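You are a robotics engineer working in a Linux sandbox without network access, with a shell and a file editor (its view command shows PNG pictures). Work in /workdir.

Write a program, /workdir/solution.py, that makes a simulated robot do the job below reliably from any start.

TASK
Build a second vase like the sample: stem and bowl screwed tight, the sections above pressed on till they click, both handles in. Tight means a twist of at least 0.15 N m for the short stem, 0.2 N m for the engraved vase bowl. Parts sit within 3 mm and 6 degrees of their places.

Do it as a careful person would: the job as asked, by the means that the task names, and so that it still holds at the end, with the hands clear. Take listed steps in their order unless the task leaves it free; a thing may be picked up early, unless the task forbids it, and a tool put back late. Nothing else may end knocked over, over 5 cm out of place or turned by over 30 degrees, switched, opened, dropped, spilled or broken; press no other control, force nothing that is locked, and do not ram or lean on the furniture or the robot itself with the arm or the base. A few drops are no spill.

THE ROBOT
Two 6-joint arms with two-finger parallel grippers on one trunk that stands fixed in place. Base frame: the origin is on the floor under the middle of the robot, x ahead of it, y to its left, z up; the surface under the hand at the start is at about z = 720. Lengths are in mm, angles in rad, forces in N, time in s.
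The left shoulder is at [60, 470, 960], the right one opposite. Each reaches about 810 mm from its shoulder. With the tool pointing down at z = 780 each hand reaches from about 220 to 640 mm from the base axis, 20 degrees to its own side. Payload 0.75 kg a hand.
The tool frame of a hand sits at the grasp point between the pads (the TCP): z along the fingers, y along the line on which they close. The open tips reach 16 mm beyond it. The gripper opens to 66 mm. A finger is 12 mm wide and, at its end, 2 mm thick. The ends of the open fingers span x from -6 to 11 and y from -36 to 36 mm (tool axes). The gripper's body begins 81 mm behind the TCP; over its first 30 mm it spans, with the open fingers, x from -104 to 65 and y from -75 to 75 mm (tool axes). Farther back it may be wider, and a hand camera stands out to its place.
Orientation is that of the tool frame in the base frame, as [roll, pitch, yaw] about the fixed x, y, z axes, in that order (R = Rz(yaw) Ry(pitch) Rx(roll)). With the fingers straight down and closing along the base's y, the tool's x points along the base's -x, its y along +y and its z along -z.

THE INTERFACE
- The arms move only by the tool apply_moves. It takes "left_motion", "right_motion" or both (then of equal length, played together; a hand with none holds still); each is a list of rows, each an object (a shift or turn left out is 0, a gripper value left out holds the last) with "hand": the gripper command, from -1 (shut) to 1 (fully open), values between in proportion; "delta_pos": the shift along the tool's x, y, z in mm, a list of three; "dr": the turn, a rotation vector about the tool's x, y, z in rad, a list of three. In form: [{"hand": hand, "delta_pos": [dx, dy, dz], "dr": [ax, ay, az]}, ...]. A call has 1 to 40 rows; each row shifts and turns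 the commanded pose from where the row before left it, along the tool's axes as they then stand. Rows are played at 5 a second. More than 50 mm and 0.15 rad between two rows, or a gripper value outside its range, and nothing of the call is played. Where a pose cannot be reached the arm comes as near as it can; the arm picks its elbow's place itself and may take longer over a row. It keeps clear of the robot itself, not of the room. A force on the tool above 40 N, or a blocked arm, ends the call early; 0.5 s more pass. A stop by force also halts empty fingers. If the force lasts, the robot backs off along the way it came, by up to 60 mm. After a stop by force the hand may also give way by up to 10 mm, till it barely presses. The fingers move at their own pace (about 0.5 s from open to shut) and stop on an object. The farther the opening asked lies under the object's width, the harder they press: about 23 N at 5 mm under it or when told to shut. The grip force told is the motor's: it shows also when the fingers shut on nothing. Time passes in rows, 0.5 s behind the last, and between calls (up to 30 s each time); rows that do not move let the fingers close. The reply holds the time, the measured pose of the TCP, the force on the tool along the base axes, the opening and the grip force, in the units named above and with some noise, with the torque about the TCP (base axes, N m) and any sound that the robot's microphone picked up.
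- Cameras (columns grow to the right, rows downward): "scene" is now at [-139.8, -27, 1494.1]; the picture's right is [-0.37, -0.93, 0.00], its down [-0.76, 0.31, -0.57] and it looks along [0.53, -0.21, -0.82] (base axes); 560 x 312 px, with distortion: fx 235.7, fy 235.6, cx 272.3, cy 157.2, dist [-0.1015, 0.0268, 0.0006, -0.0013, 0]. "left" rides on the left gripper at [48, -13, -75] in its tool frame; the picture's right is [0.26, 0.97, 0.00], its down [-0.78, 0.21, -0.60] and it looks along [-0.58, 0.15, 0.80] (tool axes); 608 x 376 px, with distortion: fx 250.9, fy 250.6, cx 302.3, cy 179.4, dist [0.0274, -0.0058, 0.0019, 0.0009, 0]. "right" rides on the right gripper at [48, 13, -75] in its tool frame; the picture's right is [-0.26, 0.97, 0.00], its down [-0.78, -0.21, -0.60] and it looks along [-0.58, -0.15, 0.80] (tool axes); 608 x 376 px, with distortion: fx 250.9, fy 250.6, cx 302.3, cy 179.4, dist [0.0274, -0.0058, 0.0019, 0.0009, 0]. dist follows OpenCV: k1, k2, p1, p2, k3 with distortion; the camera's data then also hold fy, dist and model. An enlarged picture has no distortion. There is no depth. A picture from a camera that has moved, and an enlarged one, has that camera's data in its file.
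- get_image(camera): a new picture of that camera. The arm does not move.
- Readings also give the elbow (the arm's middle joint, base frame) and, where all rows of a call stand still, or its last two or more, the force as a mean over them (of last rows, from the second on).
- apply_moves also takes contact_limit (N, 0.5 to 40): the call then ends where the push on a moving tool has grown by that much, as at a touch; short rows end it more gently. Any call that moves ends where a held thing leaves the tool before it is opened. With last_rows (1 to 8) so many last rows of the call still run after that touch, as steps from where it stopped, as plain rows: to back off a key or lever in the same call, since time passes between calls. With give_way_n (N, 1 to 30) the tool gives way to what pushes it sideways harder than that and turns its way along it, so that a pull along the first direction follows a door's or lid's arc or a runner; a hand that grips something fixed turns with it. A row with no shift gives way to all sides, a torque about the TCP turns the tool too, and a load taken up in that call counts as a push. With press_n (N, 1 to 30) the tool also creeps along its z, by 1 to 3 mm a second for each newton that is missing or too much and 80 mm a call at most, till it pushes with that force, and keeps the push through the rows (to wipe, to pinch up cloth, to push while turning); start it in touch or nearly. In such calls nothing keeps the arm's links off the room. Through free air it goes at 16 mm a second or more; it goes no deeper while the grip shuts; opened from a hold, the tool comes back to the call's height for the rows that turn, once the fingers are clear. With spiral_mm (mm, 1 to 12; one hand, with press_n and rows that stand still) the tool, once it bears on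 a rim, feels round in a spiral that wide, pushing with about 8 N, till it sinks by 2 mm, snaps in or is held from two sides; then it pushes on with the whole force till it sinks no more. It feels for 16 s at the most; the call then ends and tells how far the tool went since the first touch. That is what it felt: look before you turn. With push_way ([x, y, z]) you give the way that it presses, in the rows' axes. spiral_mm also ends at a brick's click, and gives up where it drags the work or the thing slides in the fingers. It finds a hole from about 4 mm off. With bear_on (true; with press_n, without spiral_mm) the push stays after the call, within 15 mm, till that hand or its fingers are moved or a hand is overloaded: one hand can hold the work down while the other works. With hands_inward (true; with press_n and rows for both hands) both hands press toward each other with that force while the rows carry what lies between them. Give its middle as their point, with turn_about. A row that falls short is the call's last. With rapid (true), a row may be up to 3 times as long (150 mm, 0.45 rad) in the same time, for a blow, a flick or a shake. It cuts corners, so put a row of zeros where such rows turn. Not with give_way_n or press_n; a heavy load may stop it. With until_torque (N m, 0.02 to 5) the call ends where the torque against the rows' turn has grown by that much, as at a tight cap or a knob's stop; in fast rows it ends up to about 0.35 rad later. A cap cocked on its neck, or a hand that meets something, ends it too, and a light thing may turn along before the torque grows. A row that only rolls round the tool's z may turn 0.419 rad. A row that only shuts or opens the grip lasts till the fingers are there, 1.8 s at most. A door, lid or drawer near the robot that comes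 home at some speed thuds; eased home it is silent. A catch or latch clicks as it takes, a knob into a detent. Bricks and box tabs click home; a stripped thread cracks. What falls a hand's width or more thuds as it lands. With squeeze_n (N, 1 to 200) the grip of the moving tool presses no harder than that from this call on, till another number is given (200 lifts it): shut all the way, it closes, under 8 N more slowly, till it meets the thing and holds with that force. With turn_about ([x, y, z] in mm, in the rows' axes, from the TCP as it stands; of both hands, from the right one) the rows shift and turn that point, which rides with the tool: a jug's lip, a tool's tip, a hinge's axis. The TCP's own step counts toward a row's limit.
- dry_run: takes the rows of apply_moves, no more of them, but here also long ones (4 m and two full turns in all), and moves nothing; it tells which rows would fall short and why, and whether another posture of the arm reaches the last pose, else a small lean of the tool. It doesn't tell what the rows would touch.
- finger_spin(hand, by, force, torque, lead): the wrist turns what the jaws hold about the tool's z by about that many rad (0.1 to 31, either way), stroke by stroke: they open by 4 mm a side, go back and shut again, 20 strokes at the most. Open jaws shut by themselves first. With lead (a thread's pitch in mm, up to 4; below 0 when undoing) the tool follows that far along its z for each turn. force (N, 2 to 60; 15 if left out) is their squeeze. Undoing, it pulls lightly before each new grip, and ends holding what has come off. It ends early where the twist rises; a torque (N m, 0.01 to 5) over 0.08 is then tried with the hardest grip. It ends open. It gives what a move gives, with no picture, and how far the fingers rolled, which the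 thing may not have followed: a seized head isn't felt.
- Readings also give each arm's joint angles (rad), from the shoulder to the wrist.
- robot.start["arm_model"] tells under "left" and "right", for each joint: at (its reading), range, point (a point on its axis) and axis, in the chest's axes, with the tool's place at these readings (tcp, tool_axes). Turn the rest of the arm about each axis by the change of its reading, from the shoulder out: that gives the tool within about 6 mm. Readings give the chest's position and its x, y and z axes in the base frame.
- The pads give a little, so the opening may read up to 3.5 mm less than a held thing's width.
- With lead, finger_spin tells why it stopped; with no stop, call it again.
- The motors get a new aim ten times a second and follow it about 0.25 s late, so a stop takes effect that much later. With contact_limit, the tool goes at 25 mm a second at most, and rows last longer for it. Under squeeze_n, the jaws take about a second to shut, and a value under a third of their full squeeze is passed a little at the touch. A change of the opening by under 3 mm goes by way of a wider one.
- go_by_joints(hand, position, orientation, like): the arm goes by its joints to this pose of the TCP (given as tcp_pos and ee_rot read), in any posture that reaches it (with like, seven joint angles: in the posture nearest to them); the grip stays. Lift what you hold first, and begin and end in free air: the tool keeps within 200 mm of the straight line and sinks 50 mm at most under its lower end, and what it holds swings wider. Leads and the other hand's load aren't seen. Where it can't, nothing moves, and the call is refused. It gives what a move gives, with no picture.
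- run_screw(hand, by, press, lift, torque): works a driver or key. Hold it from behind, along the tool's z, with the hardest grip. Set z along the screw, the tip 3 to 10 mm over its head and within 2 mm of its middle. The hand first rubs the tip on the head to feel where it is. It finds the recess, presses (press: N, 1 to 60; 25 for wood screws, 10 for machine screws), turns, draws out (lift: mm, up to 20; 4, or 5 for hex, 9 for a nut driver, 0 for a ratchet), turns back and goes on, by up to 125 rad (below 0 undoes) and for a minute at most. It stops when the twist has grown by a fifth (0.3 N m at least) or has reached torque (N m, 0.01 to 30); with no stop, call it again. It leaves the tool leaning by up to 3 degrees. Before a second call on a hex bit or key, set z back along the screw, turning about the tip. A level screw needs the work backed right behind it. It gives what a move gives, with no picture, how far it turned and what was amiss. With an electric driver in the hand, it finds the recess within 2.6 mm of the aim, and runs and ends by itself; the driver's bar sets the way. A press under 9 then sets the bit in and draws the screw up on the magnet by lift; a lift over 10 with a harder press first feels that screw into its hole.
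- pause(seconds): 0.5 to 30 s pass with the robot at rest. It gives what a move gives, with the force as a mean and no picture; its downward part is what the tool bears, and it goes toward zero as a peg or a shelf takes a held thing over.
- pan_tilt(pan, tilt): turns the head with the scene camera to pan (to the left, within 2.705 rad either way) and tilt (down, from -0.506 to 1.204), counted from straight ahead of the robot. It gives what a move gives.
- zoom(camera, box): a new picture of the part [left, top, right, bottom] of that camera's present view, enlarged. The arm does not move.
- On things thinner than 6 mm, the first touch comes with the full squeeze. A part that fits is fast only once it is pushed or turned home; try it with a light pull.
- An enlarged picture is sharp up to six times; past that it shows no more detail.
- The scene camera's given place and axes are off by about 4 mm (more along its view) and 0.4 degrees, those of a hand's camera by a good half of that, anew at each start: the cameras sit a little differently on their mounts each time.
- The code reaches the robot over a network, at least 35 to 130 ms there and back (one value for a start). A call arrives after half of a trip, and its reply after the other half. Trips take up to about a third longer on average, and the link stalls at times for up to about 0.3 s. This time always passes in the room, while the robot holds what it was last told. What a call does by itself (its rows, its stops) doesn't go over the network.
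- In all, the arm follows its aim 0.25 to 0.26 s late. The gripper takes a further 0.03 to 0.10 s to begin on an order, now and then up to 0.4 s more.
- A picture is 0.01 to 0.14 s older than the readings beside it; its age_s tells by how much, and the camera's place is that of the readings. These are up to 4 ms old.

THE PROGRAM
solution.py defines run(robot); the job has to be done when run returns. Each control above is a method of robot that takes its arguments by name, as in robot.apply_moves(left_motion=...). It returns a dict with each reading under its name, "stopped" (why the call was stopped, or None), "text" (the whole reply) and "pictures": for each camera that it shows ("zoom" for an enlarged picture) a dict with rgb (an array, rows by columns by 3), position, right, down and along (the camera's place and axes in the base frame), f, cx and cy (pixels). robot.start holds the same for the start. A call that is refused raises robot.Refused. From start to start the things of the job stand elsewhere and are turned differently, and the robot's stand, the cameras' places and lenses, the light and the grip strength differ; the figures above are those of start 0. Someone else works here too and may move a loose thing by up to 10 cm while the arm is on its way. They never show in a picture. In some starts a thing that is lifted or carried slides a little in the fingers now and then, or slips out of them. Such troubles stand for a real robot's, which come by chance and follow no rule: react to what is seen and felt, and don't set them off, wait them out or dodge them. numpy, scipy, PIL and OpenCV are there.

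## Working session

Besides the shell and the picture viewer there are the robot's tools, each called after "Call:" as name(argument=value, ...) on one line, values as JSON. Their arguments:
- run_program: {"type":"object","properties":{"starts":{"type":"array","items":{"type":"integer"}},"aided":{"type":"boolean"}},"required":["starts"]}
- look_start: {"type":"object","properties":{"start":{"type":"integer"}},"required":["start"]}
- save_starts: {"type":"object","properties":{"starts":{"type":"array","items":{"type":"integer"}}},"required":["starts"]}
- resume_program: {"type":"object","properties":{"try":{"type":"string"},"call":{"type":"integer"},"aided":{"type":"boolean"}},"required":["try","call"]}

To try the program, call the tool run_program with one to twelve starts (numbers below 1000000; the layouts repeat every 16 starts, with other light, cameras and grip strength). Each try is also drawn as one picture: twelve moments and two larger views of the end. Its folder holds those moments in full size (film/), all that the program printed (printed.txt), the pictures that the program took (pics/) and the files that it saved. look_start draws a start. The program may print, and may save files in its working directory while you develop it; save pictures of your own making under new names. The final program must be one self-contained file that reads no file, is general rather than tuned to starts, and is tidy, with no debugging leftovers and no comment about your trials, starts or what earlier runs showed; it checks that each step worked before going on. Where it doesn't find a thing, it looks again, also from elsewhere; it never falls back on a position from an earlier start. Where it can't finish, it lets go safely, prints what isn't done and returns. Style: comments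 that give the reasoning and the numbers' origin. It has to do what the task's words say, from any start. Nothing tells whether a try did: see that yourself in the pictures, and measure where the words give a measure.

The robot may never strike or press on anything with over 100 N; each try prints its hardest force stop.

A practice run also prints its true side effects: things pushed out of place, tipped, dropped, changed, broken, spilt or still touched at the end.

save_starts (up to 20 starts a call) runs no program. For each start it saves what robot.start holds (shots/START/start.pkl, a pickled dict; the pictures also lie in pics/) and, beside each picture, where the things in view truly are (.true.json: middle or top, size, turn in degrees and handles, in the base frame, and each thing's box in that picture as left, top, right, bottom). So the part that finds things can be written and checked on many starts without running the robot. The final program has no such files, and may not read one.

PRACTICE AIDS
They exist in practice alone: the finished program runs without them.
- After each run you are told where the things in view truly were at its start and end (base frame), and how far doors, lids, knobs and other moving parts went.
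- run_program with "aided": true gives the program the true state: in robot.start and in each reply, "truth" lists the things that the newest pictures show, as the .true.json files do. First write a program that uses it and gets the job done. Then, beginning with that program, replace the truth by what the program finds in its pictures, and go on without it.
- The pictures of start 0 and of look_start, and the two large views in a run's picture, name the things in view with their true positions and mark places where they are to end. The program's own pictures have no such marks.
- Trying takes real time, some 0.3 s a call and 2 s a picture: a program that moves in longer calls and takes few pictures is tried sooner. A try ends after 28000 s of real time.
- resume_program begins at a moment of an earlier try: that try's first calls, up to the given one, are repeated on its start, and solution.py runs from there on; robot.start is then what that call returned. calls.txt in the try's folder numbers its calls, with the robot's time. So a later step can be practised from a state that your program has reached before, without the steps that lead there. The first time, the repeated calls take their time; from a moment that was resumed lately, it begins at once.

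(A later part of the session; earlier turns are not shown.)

```bash
cd /workdir; sed -n 330,630p src/h_job.py
```

```text
        if name == 'bead' or name in THREADS:
            rest = THREADS[name].catch if name in THREADS else 0.0
            self.insert(arm, goal, depth, rest - 0.5)
            return self.attach(arm, name, goal, rest + 1.5)
        self.insert(arm, goal, depth, 1.5)
        self.click(arm)
        self.attach(arm, name, goal, 2.0 if 'snap' in self.heard else 0.4)

    def grip_top(self, name, tips, gap, roll, squeeze=FULL):
        """Grips the top section from above with the left hand, the wrist rolled to an angle. Returns its height over its seat."""
        arm, joint, pose = self.left, UP * SEATS[name], self.vase.pose @ self.piece(name)

        def over(height, turn=roll):
            P = apply(pose, UP * (tips + height))
            towards = heading(P - arm.chain.shoulder)
            if name == 'mouth':     # the pads go between the petals; on their crests they slide off
                turn += wrap(towards - turn - heading(pose[:3, 0]) - math.pi / 8, math.pi / 4)
            return facing(P, towards, 0, turn) @ frame([-PAD, 0, -TIP])

        first = norm(arm.tool[:3, 3] - over(10)[:3, 3]) > 15
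        if first:
            arm.let_go(gap + 20)
            self.come_over(arm, over(30), [over(0, roll * part) for part in (1, 0.5, 0, -0.5, -1)], joint)
            arm.glide(over(16))
        else:
            arm.roll(roll - rotvec(over(0, 0)[:3, :3].T @ arm.tool[:3, :3])[2])
        pose = self.observe(arm, joint, first)
        arm.settle(over(7), (PAD, 0, TIP), 0.8)
        arm.lower(arm.tool[2, 3] - over(0)[2, 3], 8)
        height = apply(inverse(self.vase.pose), pose[:3, 3])[2] - SEATS[name]
        self.vase.pose = shifted(self.vase.pose, pose[:3, 3] - apply(self.vase.pose, joint + UP * height))
        arm.close_on(self.vase, gap, squeeze)
        return height

    def leave_top(self, level):
        """Lets go of the vase, which stands on the table at a level, and lifts the fingers off the top section's grip."""
        self.left.press(0)
        self.left.let_go(self.left.gap + 20)
        self.vase.stand(level)
        self.left.rise(10)

    def screw(self, name):
        """Screws a section down, stroke by stroke, till the wrist feels the twist that the task asks."""
        arm, thread, idle = self.left, THREADS[name], []
        for stroke in range(9):
            height = self.grip_top(name, thread.tips, thread.gap, -STROKE / 2)
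            level, last, twists = self.vase.place[2], stroke >= 3, []        # both threads run for just over three turns
            # The wrist's own friction and the running thread show in the reading too.
            wanted = 1.15 * thread.twist + np.clip(np.median(idle or [0.1]), 0.06, 0.14)
            arm.press(thread.push + 3 * min(stroke - 3, 3) if last else 12, 4)
            count = 6 if last else 3
            while len(twists) < count and not (len(twists) > 1 and last and min(twists[-2:]) > wanted - 0.02
                                               and np.mean(twists[-2:]) > wanted):
                arm.orbit(STROKE / count, thread.pitch * STROKE / count / (2 * math.pi))
                twists.append(arm.torque[2])
            idle += twists * (not last)
            tight = last and np.mean(twists[-2:]) > wanted
            self.leave_top(level)
            height = np.clip(height, 0, thread.catch) - thread.pitch * STROKE / (2 * math.pi)
            self.piece(name)[2, 3] = SEATS[name] + (0 if tight else max(height, 0))
            if tight and height < 1.0:
                return arm.rise(30)
        raise Trouble(f'the {name} does not get tight')

    def lug_error(self, views, others=()):
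        """How far the vase is turned from where it is thought to be, by its lugs and handles in some views."""
        vase, fits = self.vase, []
        for angle in np.arange(-15, 16) * 0.2:
            mover = Mover(apply(vase.pose, UP * LUGS_LEVEL), 2, (0.01, 0.01, 0.1))
            bodies = [Body(shape, vase.pose @ frame(R=rot(UP * angle)) @ place, mover, shape.fold in (1, 2)) for shape, place in vase.pieces]
            points, found = fit([(view, None) for view in views], [*bodies, *others], (3, 1.5, 1))[:len(bodies)].sum(0)
            fits.append((found - 0.55 * points - 3 * abs(angle), angle + mover.x[5]))     # a wrong outline finds edges at 4 points in 10
        return max(fits)[1]

    def lug_view(self):
        """A picture of the vase's lugs and handles from the right camera."""
        P, bodies = apply(self.vase.pose, UP * LUGS_LEVEL), self.vase.bodies()
        if not self.watch(self.right, P, self.left.q):
            raise Trouble('the right camera gets no view of the vase')
        view = self.look('right', P, 70)
        view.pose = shifted(view.pose, -drift(view, bodies, bodies, P, 12))
        return view

    def turn_vase(self, angle):
        """Turns the vase by its mouth; clockwise, so that the foot's friction tightens the threads.

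        The grip is light, so that the mouth can tilt in it: a firm one may lever a click joint open.
        """
        arm, grip = self.left, GRIPS['mouth']
        self.grip_top('mouth', grip.height - grip.depth, grip.gap, -angle / 2, squeeze=7)
        place, self.heard = self.vase.place.copy(), ''
        arm.orbit(angle)
        if 'pop' in self.heard:     # the top has turned alone: its petals are set right, and it is clicked home again
            arm.orbit(-wrap(self.lug_error([self.lug_view()]), math.pi / 4))
            arm.close_on(self.vase, grip.gap)
            self.click(arm)
        self.leave_top(place[2])
        self.vase.pose[:3, 3] = place       # it has turned on the spot, whichever way the hand's axis points
        arm.rise(20)

    def free_socket(self, arm):
        """The free socket that needs the least clockwise turn of the vase to face an arm, and that turn."""
        choices = []
        for socket in self.empty('foot'):
            angle = heading((self.vase.pose @ socket)[:3, 0]) - heading(arm.chain.shoulder - self.vase.place)
            choices.append((socket, (angle + 0.4) % (2 * math.pi) - 0.4))
        return min(choices, key=lambda choice: choice[1])

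    def add_handle(self, count):
        """Stands a handle in a free socket, which is first turned toward the arm that will bring it."""
        if sum(shape is HANDLE for shape, _ in self.vase.pieces) >= count:
            return
        if self.holder('handle') is None:
            if 'handle' in self.things:
                self.make_room('handle')
            grasp = self.pickup('handle') if 'handle' in self.things else None
            for _ in range(4):
                self.vase.spin(self.lug_error([self.lug_view()]))
                socket, angle = self.free_socket(self.right if grasp is None else grasp.arm.other)
                if angle < 0.35:
                    break
                self.turn_vase(min(angle, STROKE - 1))
            else:
                raise Trouble('the vase does not turn')
            if grasp is None:
                self.fetch_handle([(0.0, self.vase.pose @ socket)])
            else:
                self.take('handle', grasp)
        self.retrieve('handle')
        arm = self.holder('handle')
        socket = self.free_socket(arm)[0]
        self.insert(arm, socket, PEG, 0.3, outward=45)
        self.attach(arm, 'handle', socket, 2.0)

    def fetch_handle(self, goals):
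        """Takes the handle that is easiest to get at from the block, which is moved first if the hand has no room."""
        for may_move in (True, False):
            block, choices = self.things['block'], []
            for piece in block.pieces[1:] if self.holder('block') is None else []:
                rest = Thing([other for other in block.pieces if other is not piece], block.pose)
                grasps = self.grasps('handle', block.pose @ piece[1], self.posts('block') + rest.posts())
                choices.append((self.plan('handle', grasps, goals), piece))
            grasp, piece = min(choices, key=lambda choice: choice[0].cost, default=(NO_GRASP, None))
            if grasp.arm is not None:
                return self.draw_handle(grasp, piece)
            if not (may_move and self.set_aside('block')):
                break
        raise Trouble('the hand gets at no handle')

    def draw_handle(self, grasp, piece):
        """Draws a handle out of the block, and checks that the light block does not hang on its peg.

        A peg that leans toward the block's near end locks in its hole under the block's weight. One that leans
        toward the block's middle frees itself as the near end lifts, so the hand leans it that way.
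        """
        arm, block, side = grasp.arm, self.things['block'], np.sign(piece[1][0, 3])

        def leaning(angle):
            return piece[1] @ frame(R=rot([side * angle, 0, 0]))

        self.seize('handle', grasp, 'block', leaning(0.04))
        arm.close_on(Thing([(HANDLE, np.eye(4))], block.pose @ leaning(0.04)), grasp.grip.gap)
        pieces = block.pieces
        block.pieces, self.things['handle'] = [other for other in pieces if other is not piece], arm.held
        for angle in (0.09, 0.13, 0.04):
            arm.rise(PEG + 9, 3)
            view, others = self.look(arm.hand, block.middle, BLOCK.bound + 14), self.scenery('block') + arm.held.bodies(drawn=False)
            stays, hangs = (pin_down([view], Thing(block.pieces, shifted(block.pose, UP * height)), others) for height in (0, PEG + 9))
            if stays > max(hangs, 0.15):
                return
            # Set down again with more lean, the block stands on its far edge, 78 mm from the peg.
            arm.glide(shifted(block.pose @ leaning(angle) @ inverse(arm.hold), UP * 78 * max(angle - 0.07, 0)), 3)
        self.release(arm)
        block.pieces = pieces
        del self.things['handle']
        raise Trouble('the block comes up with the handle')

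    def return_block(self):
        home = self.block_home
        if home is not None:
            goals = [(math.hypot(x, y) / 5, shifted(home, [x, y, 0])) for x in range(-16, 17, 8) for y in range(-16, 17, 8)]
            if not self.move('block', goals):
                raise Trouble('the block cannot be put back')
            self.block_home = None

    def inspect(self):
        """With the hands clear, checks from the head that the vase shows in its place with both handles."""
        for count in (1, 2):        # puts in again what an earlier look has found missing
            self.add_handle(count)
        self.return_block()
        for arm in self.arms.values():
            self.park(arm)
        vase = self.vase
        view = self.look('scene', vase.place + UP * 145, 150)
        if not self.confirm('foot', [view]):
            raise Trouble('the vase is not where it was built')
        vase.spin(self.lug_error([view]))
        bodies = vase.bodies(Mover(vase.place, 1, 0.005))
        counts = fit([(view, None)], bodies, (2, 1.2))
        for k in range(len(ORDER), len(bodies)):
            if counts[k, 0] > 20 and share(counts[k]) < 0.33:     # one that is there matches by 0.5 or more
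                self.missing['handle'] = [(vase.pieces.pop(k)[0], np.eye(4))]
                raise Trouble('a handle is not in its socket')

    # -- troubles

    def withdraw(self, arm):
        """Lifts a load off what it is at. A handle at the vase would meet the mouth, so it goes outward once its peg is free."""
        out = (arm.held.place - self.vase.place) * [1, 1, 0] if 'foot' in self.things else None
        if arm.held.shape is HANDLE and out is not None and norm(out) < 65:
            arm.rise(max(TABLE + SEATS['shoulder'] + LUG[2] + 8 - arm.held.place[2], 1))
            arm.retreat((75 - norm(out)) * unit(out))
        else:
            arm.rise(22)

    def disengage(self):
        """Frees the hands from what they were at. Loads that do not stand on the table stay in the fingers."""
        for arm in sorted(self.arms.values(), key=lambda arm: arm.held is not None):
            thing = arm.held
            standing = thing is not None and not arm.askew and thing.place[2] < TABLE + 6
            if standing or thing is None and arm.shut:
                arm.let_go(arm.gap + 20)
            if standing:
                thing.stand(TABLE)
            with contextlib.suppress(Trouble):
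                if arm.held is None and arm.clearance(arm.q, self.posts()) < 20:
                    arm.back_off()
                elif arm.held is not None and arm.room(arm.q, self.posts()) < 10:
                    self.withdraw(arm)

    def recover(self, keep, afresh):
        """Frees the hands and looks at the whole table again, unless the step can go on with one of the loads `keep`.

        afresh: whether that load is put down too and found anew, since it may not sit in the fingers as it is thought to.
        """
        self.disengage()
        load = next((name for name in self.things if self.holder(name) is not None), None)
        if load in keep and not afresh:
            return
        if load is not None:
            self.lay_down(load)
        self.review()

    def persist(self, step, *arguments):
        """Does a step; after a trouble it looks again and tries anew, each time a little differently."""
        searches = 0
        for attempt in range(10):
            self.whim = 0.25 * np.clip(attempt - 1, 0, 5)
            try:
                if attempt:
                    self.recover((*arguments, 'handle'), afresh=attempt % 4 == 0)
                return step(*arguments)
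            except (Trouble, self.robot.Refused) as trouble:
                print(f'Trouble: {trouble}')
            searches = 0 if self.complete else searches + 1
            if searches > 3:
                break
        raise Trouble('it fails again and again')

    def lay_down(self, name):
        """Puts a load on a free spot of the table, as nearly upright as the hand can. How it ends up remains to be seen."""
        arm, thing, goals = self.holder(name), self.things[name], []
        for P in sorted(self.free_places(name, 25, self.posts(name)), key=lambda P: norm(P - thing.place))[:120:4]:
            for lean, turn in itertools.product((0, 0.3, 0.6), (0, 1.5, -1.5)):
                tool = facing(P, heading(P - arm.chain.shoulder) + turn, lean)
                R = (tool @ arm.hold)[:3, :3]
                goals.append((norm(P - thing.place) / 100 + 3 * norm(swing(R[:, 2], UP)) * (not arm.askew),
                              frame(P - R[:, 2] * [1, 1, 0] * thing.shape.height / 2 - UP * thing.shape.lowest(R), R)))
        self.put(name, goals)
        self.miss(thing)

    def give_up(self):
        """Puts down what the hands still hold and takes them out of the way."""
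        for action, *arguments in [(self.disengage,), *((self.lay_down, name) for name in self.things if self.holder(name)),
                                   *((self.park, arm) for arm in self.arms.values())]:
            with contextlib.suppress(Trouble, self.robot.Refused):
                action(*arguments)

    def steps(self):
        steps = [('find the kit', self.survey), ('prepare the site', self.prepare)]
        for name in ORDER[1:]:
            steps += [(f'put on the {name}', self.add, name)] + [(f'screw the {name} tight', self.screw, name)] * (name in THREADS)
        return steps + [('put in the first handle', self.add_handle, 1), ('put in the second handle', self.add_handle, 2),
                        ('put the block back', self.return_block), ('check the vase', self.inspect)]


def run(robot):
    job = Job(robot)
    steps = job.steps()
    for k, (_, *step) in enumerate(steps):
        try:
            job.persist(*step)
        except Trouble:
            job.give_up()
            print('Not done: ' + '; '.join(what for what, *_ in steps[k:]))
            return
    print('The vase is built.')
```

```bash
cd /workdir; cat src/e_arm.py
```

```text
# ---------------------------------------------------------------- arms

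JOINTS = [0, 1, 3, 4, 5, 6]     # the third of the seven readings is no joint
OPEN = 66.0
FULL = 200      # the squeeze that stands for no limit
# A joint comes to rest at its command + SAG - PLAY after rising and at + SAG + PLAY after
# falling (rad; friction and gravity, measured with steps in free air). Every move refines both.
SAG = 0.001 * vec(0, 18, 9, -0.5, 0.5, 0)
PLAY = 0.001 * vec(5.5, 12.5, 7.5, 2.5, 2.5, 5.5)
SCATTER = 0.001 * vec(1.3, 1.5, 2.2, 2.5, 3.5, 3.0)     # of that rest, from move to move
STIFFNESS = 1000 * vec(43, 265, 227, 10, 37, 10.4)     # N mm per rad that a joint is held off its command
# Balls (centre in the tool frame, radius) that cover the hand: rail, housing, camera, wrist.
HAND_BALLS = np.array([(0, y, -106, 33) for y in (-52, -18, 18, 52)] + [
    (-78, 0, -108, 35), (-42, 0, -122, 25), (51, 0, -79, 25), (0, 0, -152, 35), (0, 0, -200, 42)], float)
# The same for one finger, with y counted outward from its pad.
FINGER_BALLS = np.array([(3.5, 1, 11, 7), (2, 4, -1, 10), (-6, 9, -14, 10), (8, 9, -14, 10), (-9, 13, -30, 13), (9, 13, -30, 13),
                         (-9, 17, -54, 18), (17, 17, -52, 18)], float)
PAD, TIP = 3.5, 16.0            # the middle of the pads (tool x) and their tips (tool z)
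SWEEP = vec(550, 550, 450, 200, 200, 110)       # how far each joint moves the hand, in mm per rad


class Trouble(Exception):
    """A step that went wrong."""


class Chain:
    """The kinematics of one arm, from the robot's own model."""

    def __init__(self, start, hand):
        model = start['arm_model'][hand]
        chest = frame(start['chest position'], Rotation.from_matrix(np.transpose(start['chest axes'])).as_matrix())
        self.at, self.range = np.array(model['at'])[JOINTS], np.array(model['range'])[JOINTS]
        self.points = apply(chest, np.array(model['point'])[JOINTS])
        self.axes = unit(np.array(model['axis'])[JOINTS] @ chest[:3, :3].T)
        self.tool = chest @ frame(model['tcp'], Rotation.from_matrix(np.transpose(model['tool_axes'])).as_matrix())
        self.shoulder = self.points[1]
        self.upper, self.fore = norm(self.points[2] - self.points[1]), norm(self.points[4] - self.points[2])
        self.wrist = norm(self.tool[:3, 3] - self.points[4])

    def links(self, q):
        """The tool's pose and each joint's point and axis, for one posture or a stack of them."""
        q = np.asarray(q)
        turns = Rotation.from_rotvec(((q - self.at)[..., None] * self.axes).reshape(-1, 3)).as_matrix().reshape(*q.shape, 3, 3)
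        R, t = np.broadcast_to(np.eye(3), q.shape[:-1] + (3, 3)), np.zeros(q.shape[:-1] + (3,))
        points, axes = np.empty(q.shape + (3,)), np.empty(q.shape + (3,))
        for i in range(6):
            points[..., i, :], axes[..., i, :] = R @ self.points[i] + t, R @ self.axes[i]
            R = R @ turns[..., i, :, :]
            t = points[..., i, :] - R @ self.points[i]
        T = np.zeros(q.shape[:-1] + (4, 4))
        T[..., :3, :3], T[..., :3, 3], T[..., 3, 3] = R, t, 1
        return T @ self.tool, points, axes

    def pose(self, q):
        return self.links(q)[0]

    def jacobian(self, q, point=None):
        T, points, axes = self.links(q)
        arms = (T[..., None, :3, 3] if point is None else point) - points
        return T, np.swapaxes(np.concatenate([np.cross(axes, arms), axes], -1), -1, -2)

    def solve(self, poses, guesses):
        """The postures for a stack of poses, by Newton's method; NaN where it fails."""
        q, scale = np.array(guesses, float), vec(1, 1, 1, 200, 200, 200)
        busy = np.flatnonzero(np.isfinite(q).all(1))
        for _ in range(16):
            if len(busy) == 0:
                break
            now, J = self.jacobian(q[busy])
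            error, J = difference(poses[busy], now) * scale, J * scale[:, None]
            step = np.linalg.solve(J.swapaxes(1, 2) @ J + 1e-3 * np.eye(6), J.swapaxes(1, 2) @ error[..., None])[..., 0]
            q[busy] += step * 0.5 / np.maximum(np.abs(step).max(1, keepdims=True), 0.5)
            busy = busy[np.abs(error).max(1) > 0.1]
        q[busy] = np.nan
        return q

    def guess(self, poses):
        """Elbow-up postures near a stack of poses; NaN beyond the arm's length."""
        wrist = poses[:, :3, 3] - self.wrist * poses[:, :3, 2] - self.shoulder
        stretch = np.linalg.norm(wrist, axis=1) / (self.upper + self.fore)
        half = np.arccos(np.minimum(stretch, 1))
        slope = np.arctan2(np.hypot(wrist[:, 0], wrist[:, 1]), wrist[:, 2])
        crank = 0.197       # the elbow sits 60 mm ahead of the 300 mm upper arm
        q = np.c_[heading(wrist), slope - half - crank, 2 * half + crank, np.zeros((len(poses), 3))]
        hand = self.axes[0][2] * vec(1, 0, 0, 1, 0, 1) + vec(0, 1, 1, 0, 1, 0)      # the left arm is the right one's mirror image
        q[:, 3:] = Rotation.from_matrix(self.pose(q * hand)[:, :3, :3].swapaxes(1, 2) @ poses[:, :3, :3]).as_euler('ZYZ')
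        return np.where(stretch[:, None] < 0.997, q * hand, np.nan)


def distance(balls, posts):
    """From each ball (centre, radius) to the nearest of the posts (x, y, radius, top); below 0 inside."""
    posts = np.reshape(posts, (-1, 4))
    side = np.hypot(balls[..., 0:1] - posts[:, 0], balls[..., 1:2] - posts[:, 1]) - posts[:, 2]
    above = balls[..., 2:3] - posts[:, 3]
    return np.where((side > 0) & (above > 0), np.hypot(side, above), np.maximum(side, above)).min(-1) - balls[..., 3]


def between_balls(first, second):
    """The least distance between two sets of balls, or between two stacks of sets."""
    first, second = first[..., :, None, :], second[..., None, :, :]
    return (np.linalg.norm(first[..., :3] - second[..., :3], axis=-1) - first[..., 3] - second[..., 3]).min((-1, -2))


def hand_balls(gap):
    return np.vstack([(FINGER_BALLS + [0, gap / 2, 0, 0]) * [1, side, 1, 1] for side in (1, -1)] + [HAND_BALLS])


def paced(path, step):
    """Postures along a path (its start left out) that are about `step` mm apart, and closer at both ends."""
    run = np.r_[0, np.cumsum(np.abs(np.diff(path, axis=0)) @ SWEEP)]
    part = np.linspace(0, 1, int(0.7 * run[-1] / step) + 4)[1:]
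    eased = run[-1] * (0.5 * part + 0.5 * np.sin(part * math.pi / 2) ** 2)
    return np.transpose([np.interp(eased, run, joint) for joint in np.transpose(path)])


class Arm:
    """One arm: its calibration, and moves that allow for its soft, sticky joints."""

    def __init__(self, cell, hand):
        self.cell, self.hand = cell, hand
        start = cell.robot.start
        self.chain = Chain(start, hand)
        self.offsets, self.base = np.zeros(6), np.zeros(3)      # true = read + offsets, then shifted by base
        self.sightings = []
        self.friction = np.c_[SAG, PLAY]
        self.doubt = np.array([np.diag([sag, 0.2 * play]) ** 2 for sag, play in zip(0.001 + 0.25 * np.abs(SAG), PLAY)])
        self.held, self.hold, self.width = None, None, 0.0      # the Thing in the fingers, its pose in the tool frame, the gap
        self.way = None                                         # in which the big joints last went while settling
        self.take(start)
        self.aim, self.command = self.q.copy(), self.chain.pose(self.q)
        self.mount = self.first_mount = inverse(self.command) @ View(start['pictures'][hand]).pose

    def take(self, reply):
        def value(name):
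            return reply[f'{self.hand}_{name}']
        read = frame(value('tcp_pos'), Rotation.from_euler('xyz', value('ee_rot')).as_matrix())
        # Joints are read in steps of 0.1 degree, the TCP to 0.1 mm: together they tell more than either.
        q = np.array(value('joint angles'))[JOINTS]
        T, J = self.chain.jacobian(q)
        weight = vec(0.15, 0.15, 0.15, 0.002, 0.002, 0.002) ** -2.0
        self.q = q + np.linalg.solve(J.T @ (J * weight[:, None]) + np.eye(6) / 0.0006 ** 2, J.T @ (weight * difference(read, T)))
        self.gap, self.shut, self.torque = value('finger_gap'), value('grasp_force') > 3, np.array(value('ft_torque'))
        if self.held is not None:
            self.held.pose = self.tool @ self.hold

    # -- where the tool truly is

    def tool_at(self, q):
        return frame(self.base) @ self.chain.pose(np.asarray(q) + self.offsets)

    @property
    def tool(self):
        return self.tool_at(self.q)

    def postures(self, poses, near=None, loosely=False):
        """The joint readings that put the tool truly at the poses; NaN if out of reach or near a singular posture.

        Plans keep a reserve, which the corrections on the spot (loosely) may use up.
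        """
        stack = frame(-self.base) @ np.reshape(poses, (-1, 4, 4))
        q = self.chain.solve(stack, self.chain.guess(stack) if near is None else [near + self.offsets] * len(stack)) - self.offsets
        reserve, sideways = (0.04, 3.1) if loosely else (0.14, 1.6)
        low = np.maximum(self.chain.range[:, 0], [-3.1, -3.1, 0.22 + reserve, -sideways, 0.16, -3.1]) + reserve
        high = np.minimum(self.chain.range[:, 1], [3.1, 3.1, 2.7, sideways, 3.1, 3.1]) - reserve
        return np.where(((q > low) & (q < high)).all(1, keepdims=True), q, np.nan).reshape(*np.shape(poses)[:-2], 6)

    def reach(self, poses, near=None):
        """The postures for poses that the arm is about to take."""
        q = self.postures(poses, near, loosely=True)
        if np.isnan(q).any():
            raise Trouble(f'the {self.hand} arm cannot reach its place')
        return q

    def learn(self):
        """Fits joint offsets, base and mount to the sightings: (posture, the hand camera's true pose, its covariance)."""
        prior = np.diag(vec(0.02, 0.02, 0.03, 0.06, 0.06, 0.08, 6, 6, 4, 0.5, 0.5, 0.4, 0.003, 0.003, 0.003) ** -2.0)
        x = np.r_[self.offsets, self.base, difference(self.mount, self.first_mount)]
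        for _ in range(4):
            normal, right = prior.copy(), -prior @ x
            for q, seen, cov in self.sightings:
                tool = self.chain.pose(q + x[:6])
                expected = tool @ twist(x[9:], self.first_mount[:3, 3]) @ self.first_mount
                J = np.c_[self.chain.jacobian(q + x[:6], expected[:3, 3])[1], np.eye(6)[:, :3], np.kron(np.eye(2), tool[:3, :3])]
                error = difference(seen, shifted(expected, x[6:9]))
                weight = np.linalg.inv(2 * cov + spread(0.7, 0.002))
                weight /= max(1.0, error @ weight @ error / 20) if len(self.sightings) > 2 else 1.0
                normal += J.T @ weight @ J
                right += J.T @ weight @ error
            x = x + np.linalg.solve(normal, right)
        self.offsets, self.base = x[:6], x[6:9]
        self.mount = twist(x[9:], self.first_mount[:3, 3]) @ self.first_mount

    # -- keeping clear

    def cover(self, gap=None):
        """Balls in the tool frame that cover the fingers, the hand and what it holds."""
        load = [] if self.held is None else [placed(shape.balls, self.hold @ place) for shape, place in self.held.pieces]
        return np.vstack([hand_balls(self.gap if gap is None else gap), *load])

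    def balls(self, q, gap=None):
        """The same in the base frame (..., n, centre and radius), with those of the forearm."""
        T, points, _ = self.chain.links(np.asarray(q) + self.offsets)
        part = vec(0.2, 0.36, 0.55, 0.78, 1.0)[:, None]
        centres = points[..., 4:5, :] * (1 - part) + points[..., 2:3, :] * part
        forearm = np.concatenate([centres, np.broadcast_to(vec(52, 50, 35, 35, 50)[:, None], centres.shape[:-1] + (1,))], -1)
        return np.concatenate([placed(self.cover(gap), T), forearm], -2) + [*self.base, 0]

    def room(self, q, posts, gap=None, low=False):
        """The least distance to the posts and to the cell's floor; if `low`, only the hand's body keeps off the table."""
        balls = self.balls(q, gap)
        bottoms, first = balls[..., 2] - balls[..., 3], 2 * len(FINGER_BALLS)
        height = bottoms[..., first:first + len(HAND_BALLS)] - TABLE - 6 if low else bottoms - self.cell.floor
        return np.minimum(distance(balls, posts).min(-1), height.min(-1))

    def apart(self, q, others):
        """The least distance to the other arm in its postures, less 15 mm for the doubt in both."""
        return between_balls(self.balls(q), self.other.balls(others, OPEN).reshape(-1, 4)) - 15

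    def clearance(self, q, posts):
        return np.minimum(self.room(q, posts), self.apart(q, self.other.q))

    @property
    def other(self):
        return self.cell.arms['left' if self.hand == 'right' else 'right']

    def between(self, a, b, step=12.0):
        """Postures from a (left out) to b, straight in the joints and about `step` mm apart."""
        sweep = np.abs(b - a) @ SWEEP
        count = int(0.7 * sweep / step) + 1
        return a + (b - a) * (np.arange(1, count + 1) / count)[:, None]

    def route(self, goal, posts):
        """Postures that lead to the goal, well clear of everything; None if there is no way."""
        ends = self.clearance(np.array([self.q, goal]), posts)

        def free(a, b, margin):
            path = self.between(a, b, 20.0)
            # Near its two ends a route may be as close to things as those ends are.
            away = [np.abs(path - end) @ SWEEP for end in (self.q, goal)]
            need = np.minimum(margin, np.minimum(ends[0] - 2 + 0.12 * away[0], ends[1] - 2 + 0.12 * away[1]))
            return (self.clearance(path, posts) > need).all()

        random = np.random.default_rng(0)
        for margin in (35.0, 22.0):
            if free(self.q, goal, margin):
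                return [goal]
            vias = []
            for _ in range(260):
                # Vias lie round the direct way, mostly raised or drawn in toward the shoulder.
                via = self.q + (goal - self.q) * np.clip(random.uniform(-0.3, 1.3) + random.normal(0, 0.3, 6), 0, 1)
                via += random.uniform(0, 1) * (vec(0, -0.5, 0.3, 0, 0.1, 0) + random.normal(0, 1, 6) * vec(0.2, 0.3, 0.4, 0, 0.3, 0.3))
                if (via > self.chain.range[:, 0] + 0.1).all() and (via < self.chain.range[:, 1] - 0.1).all() \
                        and via[4] > 0.3 and 0.4 < via[2] < 2.6 and self.tool_at(via)[2, 2] < -0.6:
                    vias.append(via)
            vias.sort(key=lambda v: norm(v - self.q) + norm(v - goal))
            first, last = [], []
            for via in vias:
                if self.clearance(via, posts) < margin:
                    continue
                leaves, arrives = free(self.q, via, margin), free(via, goal, margin)
                if leaves and arrives:
                    return [via, goal]
                if leaves or arrives:
                    (first if leaves else last).append(via)
            for a, b in sorted(((a, b) for a in first[:14] for b in last[:14]), key=lambda pair: norm(pair[0] - pair[1])):
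                if free(a, b, margin):
                    return [a, b, goal]
        return None
< truncated lines 271-278 >
...or bulge in (0, 40, -40, 80, -80):
            line = start + (end - start) * part + bulge * unit(np.cross(UP, end - start)) * np.sin(math.pi * part)
            if bulge and not self.cell.among_kit(line[len(line) // 2]):
                continue
            poses[:, :3, 3] = line
            balls, run = placed(self.cover(), poses), np.r_[0, np.cumsum(np.linalg.norm(np.diff(line[:, :2], axis=0), axis=1))]
            margin = np.clip(np.minimum(ends[0] + 0.3 * run, ends[1] + 0.3 * (run[-1] - run)) - 1, 2, 16)
            # Each ball passes over the posts that it comes near, and keeps off the table as it does at the ends.
            side = np.maximum(np.hypot(balls[..., 0:1] - posts[:, 0], balls[..., 1:2] - posts[:, 1]) - posts[:, 2], 0)
            over = (balls[..., 3:] + margin[:, None, None]) ** 2 - side ** 2
            needed = np.where(over > 0, posts[:, 3] + np.sqrt(np.abs(over)), 0).max(-1)
            needed = np.maximum(needed, np.minimum(balls[[0, -1], :, 2].min(0), TABLE + 40 + balls[0, :, 3]))
            heights = line[:, 2] + (needed - balls[..., 2]).max(1)
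            heights[[0, -1]] = np.maximum(heights[[0, -1]], line[[0, -1], 2])
            poses[:, 2, 3] = (heights - 1.5 * np.abs(run[:, None] - run)).max(1)        # no steeper than 3 in 2
            path = np.vstack([self.q, self.postures(poses, loosely=True), goal])
            steps = np.abs(np.diff(path, axis=0))
            if (steps[:, 3:] < 0.5).all() and (distance(self.balls(path[1:-1]), posts).min(-1) > margin - 2).all() \
                    and self.apart(path, self.other.q).min() > min(self.apart([self.q, goal], self.other.q).min() - 5, 15):
                choices.append((steps @ SWEEP @ (self.tool_at(path[1:])[:, 2, 3] - TABLE), path))
        return min(choices, key=lambda choice: choice[0])[1] if choices else None

    # -- moving

    def play(self, poses, opening=None, **options):
        """Plays commanded poses as rows. The robot rounds rows to 0.1 mm and 0.01 degree, so they are rounded here."""
        rows = []
        for k, T in enumerate(poses):
            D = inverse(self.command) @ T
            shift, turn = D[:3, 3].round(1), np.radians(np.degrees(rotvec(D[:3, :3])).round(2))
            self.command = self.command @ frame(shift, rot(turn))
            rows.append({'delta_pos': shift.tolist(), 'dr': turn.tolist()})
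            if (len(poses) - 1 - k) % 4 == 0:
                aim = self.chain.solve(self.command[None], [self.aim])[0]
                self.aim = np.where(np.isnan(aim), self.aim, aim)
        if opening is not None:
            rows[0]['hand'] = float(np.clip(2 * opening / OPEN - 1, -1, 1))
        for i in range(0, len(rows), 40):
            reply = self.cell.call('apply_moves', **{self.hand + '_motion': rows[i:i + 40]}, **options)
            lost = self.held is not None and (self.gap < 0.6 * self.width or 'left the tool' in reply['text'])
            if lost:
                self.cell.miss(self.held)
                self.held = None
            if reply['stopped'] or 'short by' in reply['text']:
                self.resync()
                raise Trouble(f"the {self.hand} arm stopped: {reply['stopped'] or 'out of reach'}")
            if lost:
                raise Trouble(f'the {self.hand} hand lost its load')

    def shift(self, by, step=2.0):
        """Shifts the tool without turning the command: such rows scatter by 0.3 mm, rows that turn by 1 mm."""
        joints = np.linalg.solve(self.chain.jacobian(self.q + self.offsets)[1], np.r_[by, 0, 0, 0])
        by, count = self.chain.jacobian(self.q)[1][:3] @ joints, int(norm(by) / step) + 1
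        self.play([shifted(self.command, by * k / count) for k in range(1, count + 1)])

    def send(self, aims, **options):
        """Plays commanded postures, split where a row would be too long."""
        poses, self.way = [self.command], None
        for before, aim in zip([self.aim] + list(aims), aims):
            D = inverse(poses[-1]) @ self.chain.pose(aim)
            count = int(max(norm(D[:3, 3]) / 42, norm(rotvec(D[:3, :3])) / 0.135)) + 1
            poses += list(self.chain.pose(before + (aim - before) * (np.arange(1, count + 1) / count)[:, None]))
        self.play(poses[1:], **options)

    def follow(self, path, **options):
        """Takes the joints along a path of readings; each command leads its joint by the friction."""
        path = np.vstack([self.q, path])
        sag, play = self.friction.T
        slack, aims, run = np.clip(self.q - self.aim, sag - play, sag + play), [], np.zeros(6)
        for before, q in zip(path, path[1:]):
            way = np.sign(q - before) * (np.abs(q - before) > 1e-4)
            run = np.where(way * run < 0, 0, run) + way * np.abs(q - before)
            wanted = np.where(way != 0, sag - way * play, slack)
            if np.abs(wanted - slack).max() > 0.008:    # take up the play first, so that all joints start together
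                aims.append(before - wanted)
            slack = wanted
            aims.append(q - slack)
        self.send(aims + aims[-1:], **options)
        self.note_friction(run, norm((path[-1] - path[0])[1:3]))

    def note_friction(self, run, distance):
        """A Kalman step for sag and play of each joint that has just run one way."""
        self.doubt[:, 0, 0] += (0.6 * SAG * distance) ** 2 + 0.0004 ** 2
        for joint in np.flatnonzero(np.abs(run) > 0.005):
            row, doubt = vec(1, -np.sign(run[joint])), self.doubt[joint]
            gain = doubt @ row / (row @ doubt @ row + SCATTER[joint] ** 2)
            surprise = self.q[joint] - self.aim[joint] - row @ self.friction[joint]
            self.friction[joint] += gain * np.clip(surprise, -0.012, 0.012)
            self.doubt[joint] -= np.outer(gain, row @ doubt)

    def resync(self):
        """Sets the command anew where the arm stands: no reading tells it after a call that ended early."""
        T = self.chain.pose(self.q - self.friction[:, 0])
        position, angles = T[:3, 3].round(1), Rotation.from_matrix(T[:3, :3]).as_euler('xyz').round(3)
        self.command = frame(position, Rotation.from_euler('xyz', angles).as_matrix())
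        self.aim, self.way = self.q - self.friction[:, 0], None
        with contextlib.suppress(self.cell.robot.Refused):
            self.cell.call('go_by_joints', hand=self.hand, position=position.tolist(), orientation=angles.tolist(),
                           like=np.insert(self.q, 2, 0).tolist())

    def travel(self, goal, posts, **options):
        """Goes round the posts to a posture. False if there is no way."""
        loaded = self.held is not None
        path = self.skim(goal, posts) if loaded and not self.cell.missing else None
        if path is not None:
            self.follow(paced(path, 18), **options)
            return True
        if loaded and self.room(self.q, posts) < 0:
            self.rise(30)
        route = self.route(goal, posts)
        if route is not None:
            self.follow(np.vstack([paced(leg, 22 if loaded else 34) for leg in zip([self.q] + route, route)]), **options)
        return route is not None

    def line(self, T, step):
        """Poses that lead straight to the pose T, about `step` mm apart."""
        start = self.tool
        way = difference(T, start)
        count = int(max(norm(way[:3]), 150 * norm(way[3:])) / step) + 1
        return [twist(way * k / count, start[:3, 3]) @ start for k in range(1, count + 1)]

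    def glide(self, T, step=8.0):
        self.follow(self.reach(self.line(T, step), self.q))

    def retreat(self, by, step=8.0):
        """Shifts the tool away from something, as far as the arm reaches."""
        path = self.postures(self.line(shifted(self.tool, by), step), self.q, loosely=True)
        path = list(itertools.takewhile(lambda q: np.isfinite(q[0]), path))
        if path:
            self.follow(path)

    def rise(self, by, step=8.0):
        self.retreat(UP * by, step)

    def back_off(self, by=55):
        self.retreat(-by * self.tool[:3, 2])

    def settle(self, T, point=(0, 0, 0), within=0.6):
        """Brings a point of the tool (tool frame) over its place at the pose T, ready to go on straight down.

        The joints come in slowly from the side on which they will go on, so that no play is left to take up.
        Returns how far beside its place the point is.
        """
        q, goal = self.reach(T, self.q), apply(T, point)
        J = self.chain.jacobian(q + self.offsets)[1]
        joints = np.linalg.inv(J)[:3, :3]       # of the three big joints, per mm of shift
        way = np.sign(joints @ -UP) * [0, 1, 1] + [1, 0, 0]
        for size in (1.0, 1.5, 2.1, 2.1, None):     # a longer run-up leaves more room to steer
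            if self.way is not None and self.creep(goal, point, within, joints) or size is None:
                return norm((goal - apply(self.tool, point))[:2])
            lead = way * vec(0.005, 0.007 * size, 0.014 * size)
            lead -= joints @ UP * max(5 * size + np.linalg.solve(joints, lead)[2], 0)       # it ends 5 mm high at least
            lead = np.r_[lead, np.linalg.solve(J[3:, 3:], -J[3:, :3] @ lead)]
            self.follow([q - (1 + k / 5 / size) * lead for k in range(5, -1, -1)])
            self.way = way.copy()

    def creep(self, goal, point, within, joints):
        """Takes the point to the goal in small steps, give or take 2 mm of height. False if the arm has to back up.

        Each step slips by about 0.5 mm more or less than told. Shoulder and elbow only go on the way they came,
        which costs height; the first joint may turn back through its play.
        """
        for _ in range(10):
            error = goal - apply(self.tool, point)
            if error[2] > 1.2:
                return False
            if norm(error[:2]) < within and error[2] > -2.5:
                return True
            part = 0.8 if norm(error) < 4 else 0.55
            aside = part * error * [1, 1, 0]
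            sink = max(*(-(joints @ aside) / (joints @ -UP))[1:], -part * error[2] - 1.2 * (part == 0.8))
            if sink + error[2] > 1.2 or norm(aside) > 6:
                return False
            turn = (joints @ aside)[0]
            if turn * self.way[0] < -0.0005:
                self.way[0] *= -1
                aside += np.linalg.solve(joints, vec(self.way[0] * 1.7 * self.friction[0, 1], 0, 0))
            self.shift(aside - UP * sink, 1.0)
        return False

    def lower(self, by, stride, steer=0.0, lag=3.5, short=2.0):
        """Shifts straight down from a settled pose, `stride` mm to a call, and checks that nothing is in the way.

        steer: the slope with which it may make up for a sideways drift.
        lag: how far it may fall behind. Friction makes up to 3 mm, twice that where the elbow turns back; each mm more takes 2 N.
        short: how far from its end it may be held up. Returns whether it went all the way.
        """
        start, told = self.tool[:3, 3], 0.0
        # Eased, the first joint won't slip on. Under a leaning tool the wrist would answer that with a swerve.
        rest = 0.4 * self.chain.jacobian(self.q)[1][:3, 0] * (self.q - self.aim)[0] * (self.tool[2, 2] < -0.95)
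        rubs = [0.3, 0.6, 1.0, 1.5] * (self.held is not None)
        for _ in range(int(by / stride) + 6):
            gone = start - self.tool[:3, 3]
            step, aside = min(stride, 0.9 * (by - gone[2])), 0.8 * gone * [1, 1, 0]
            if step < 0.55:
                return True
            self.shift(unit(aside) * min(norm(aside), steer * step) - UP * step + rest * (told == 0), max(stride / 4, 1.0))
            told += step
            while 0.92 * told - (sunk := start[2] - self.tool[2, 3]) > lag:
                if by - sunk < short:
                    return False
                if not rubs:
                    raise Trouble(f'something is in the way of the {self.hand} hand')
                self.stir(rubs.pop(0))
        return False

    def stir(self, force):
        """Pushes a load that is caught on the rim of its hole to all sides in turn, with so many N, while it bears down.

        The first joint pushes sideways, the wrist's pitch to and fro. The other joints keep up the downward push of about 4 N.
        """
        J = self.chain.jacobian(self.q + self.offsets, self.held.place - self.base)[1]
        sag, play = self.friction.T
        middle = np.where(vec(1, 0, 0, 0, 1, 0), self.q - sag - 4 * J[2] / STIFFNESS, self.aim)
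        reach = play + force * np.hypot(*J[:2]) / STIFFNESS
        self.send([middle + reach * vec(math.sin(angle), 0, 0, 0, math.cos(angle), 0) for angle in np.arange(11) * math.pi / 5]
                  + [middle] * 2)

    def touch_down(self):
        """Shifts down till the hand lags 3 mm behind, which takes about 6 N: its load stands."""
        start = self.tool[2, 3]
        for k in range(1, 8):
            self.shift(-UP * 2.5)
            if 2.5 * k - (start - self.tool[2, 3]) > 3:
                return
        raise Trouble(f'the {self.hand} hand does not meet the table')

    def close_on(self, thing, width, squeeze=FULL):
        """Shuts the fingers on a thing and checks that they stopped at its width."""
        self.play([self.command] * (4 if squeeze == FULL else 9), 0, squeeze_n=squeeze)
        if not 0.6 * width < self.gap < width + 4.5:
            raise Trouble(f'the fingers stopped at {self.gap:.0f} mm instead of {width:.0f}')
        self.held, self.width = thing, self.gap
        self.carry(thing.pose)

    def carry(self, pose):
        """Notes the pose at which the load is now."""
        self.held.pose, self.hold = pose, inverse(self.tool) @ pose

    @property
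    def askew(self):
        """Whether the load is held so far from its top that it cannot be stood on the table."""
        return self.hold[2, 2] > -0.45

    def let_go(self, opening):
        self.held = None
        self.play([self.command] * 4, min(opening, OPEN))

    def press(self, force, rows=2):
        """Presses down with what the hand holds, by commanding the soft joints beyond where they stand.

        Friction swallows about 5 N of the force.
        """
        J = self.chain.jacobian(self.q + self.offsets, None if self.held is None else self.held.place - self.base)[1]
        aim = self.q - self.friction[:, 0] - J[2] * force / STIFFNESS
        self.send([self.aim + (aim - self.aim) * min(k / rows, 1) for k in range(1, rows + 2)])

    def roll(self, angle):
        count = int(abs(angle) / 0.4) + 1
        self.play([self.command @ frame(R=rot([0, 0, angle * k / count])) for k in range(1, count + 1)])

    def orbit(self, angle, sink=0.0):
        """Turns the hand about the line between the middles of its pads, while it sinks by so many mm."""
        count = int(abs(angle) / 0.14) + 1
        self.play([shifted(self.command @ twist(vec(0, 0, 0, 0, 0, angle * k / count), vec(PAD, 0, 0)), -UP * sink * k / count)
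                   for k in range(1, count + 1)])
```

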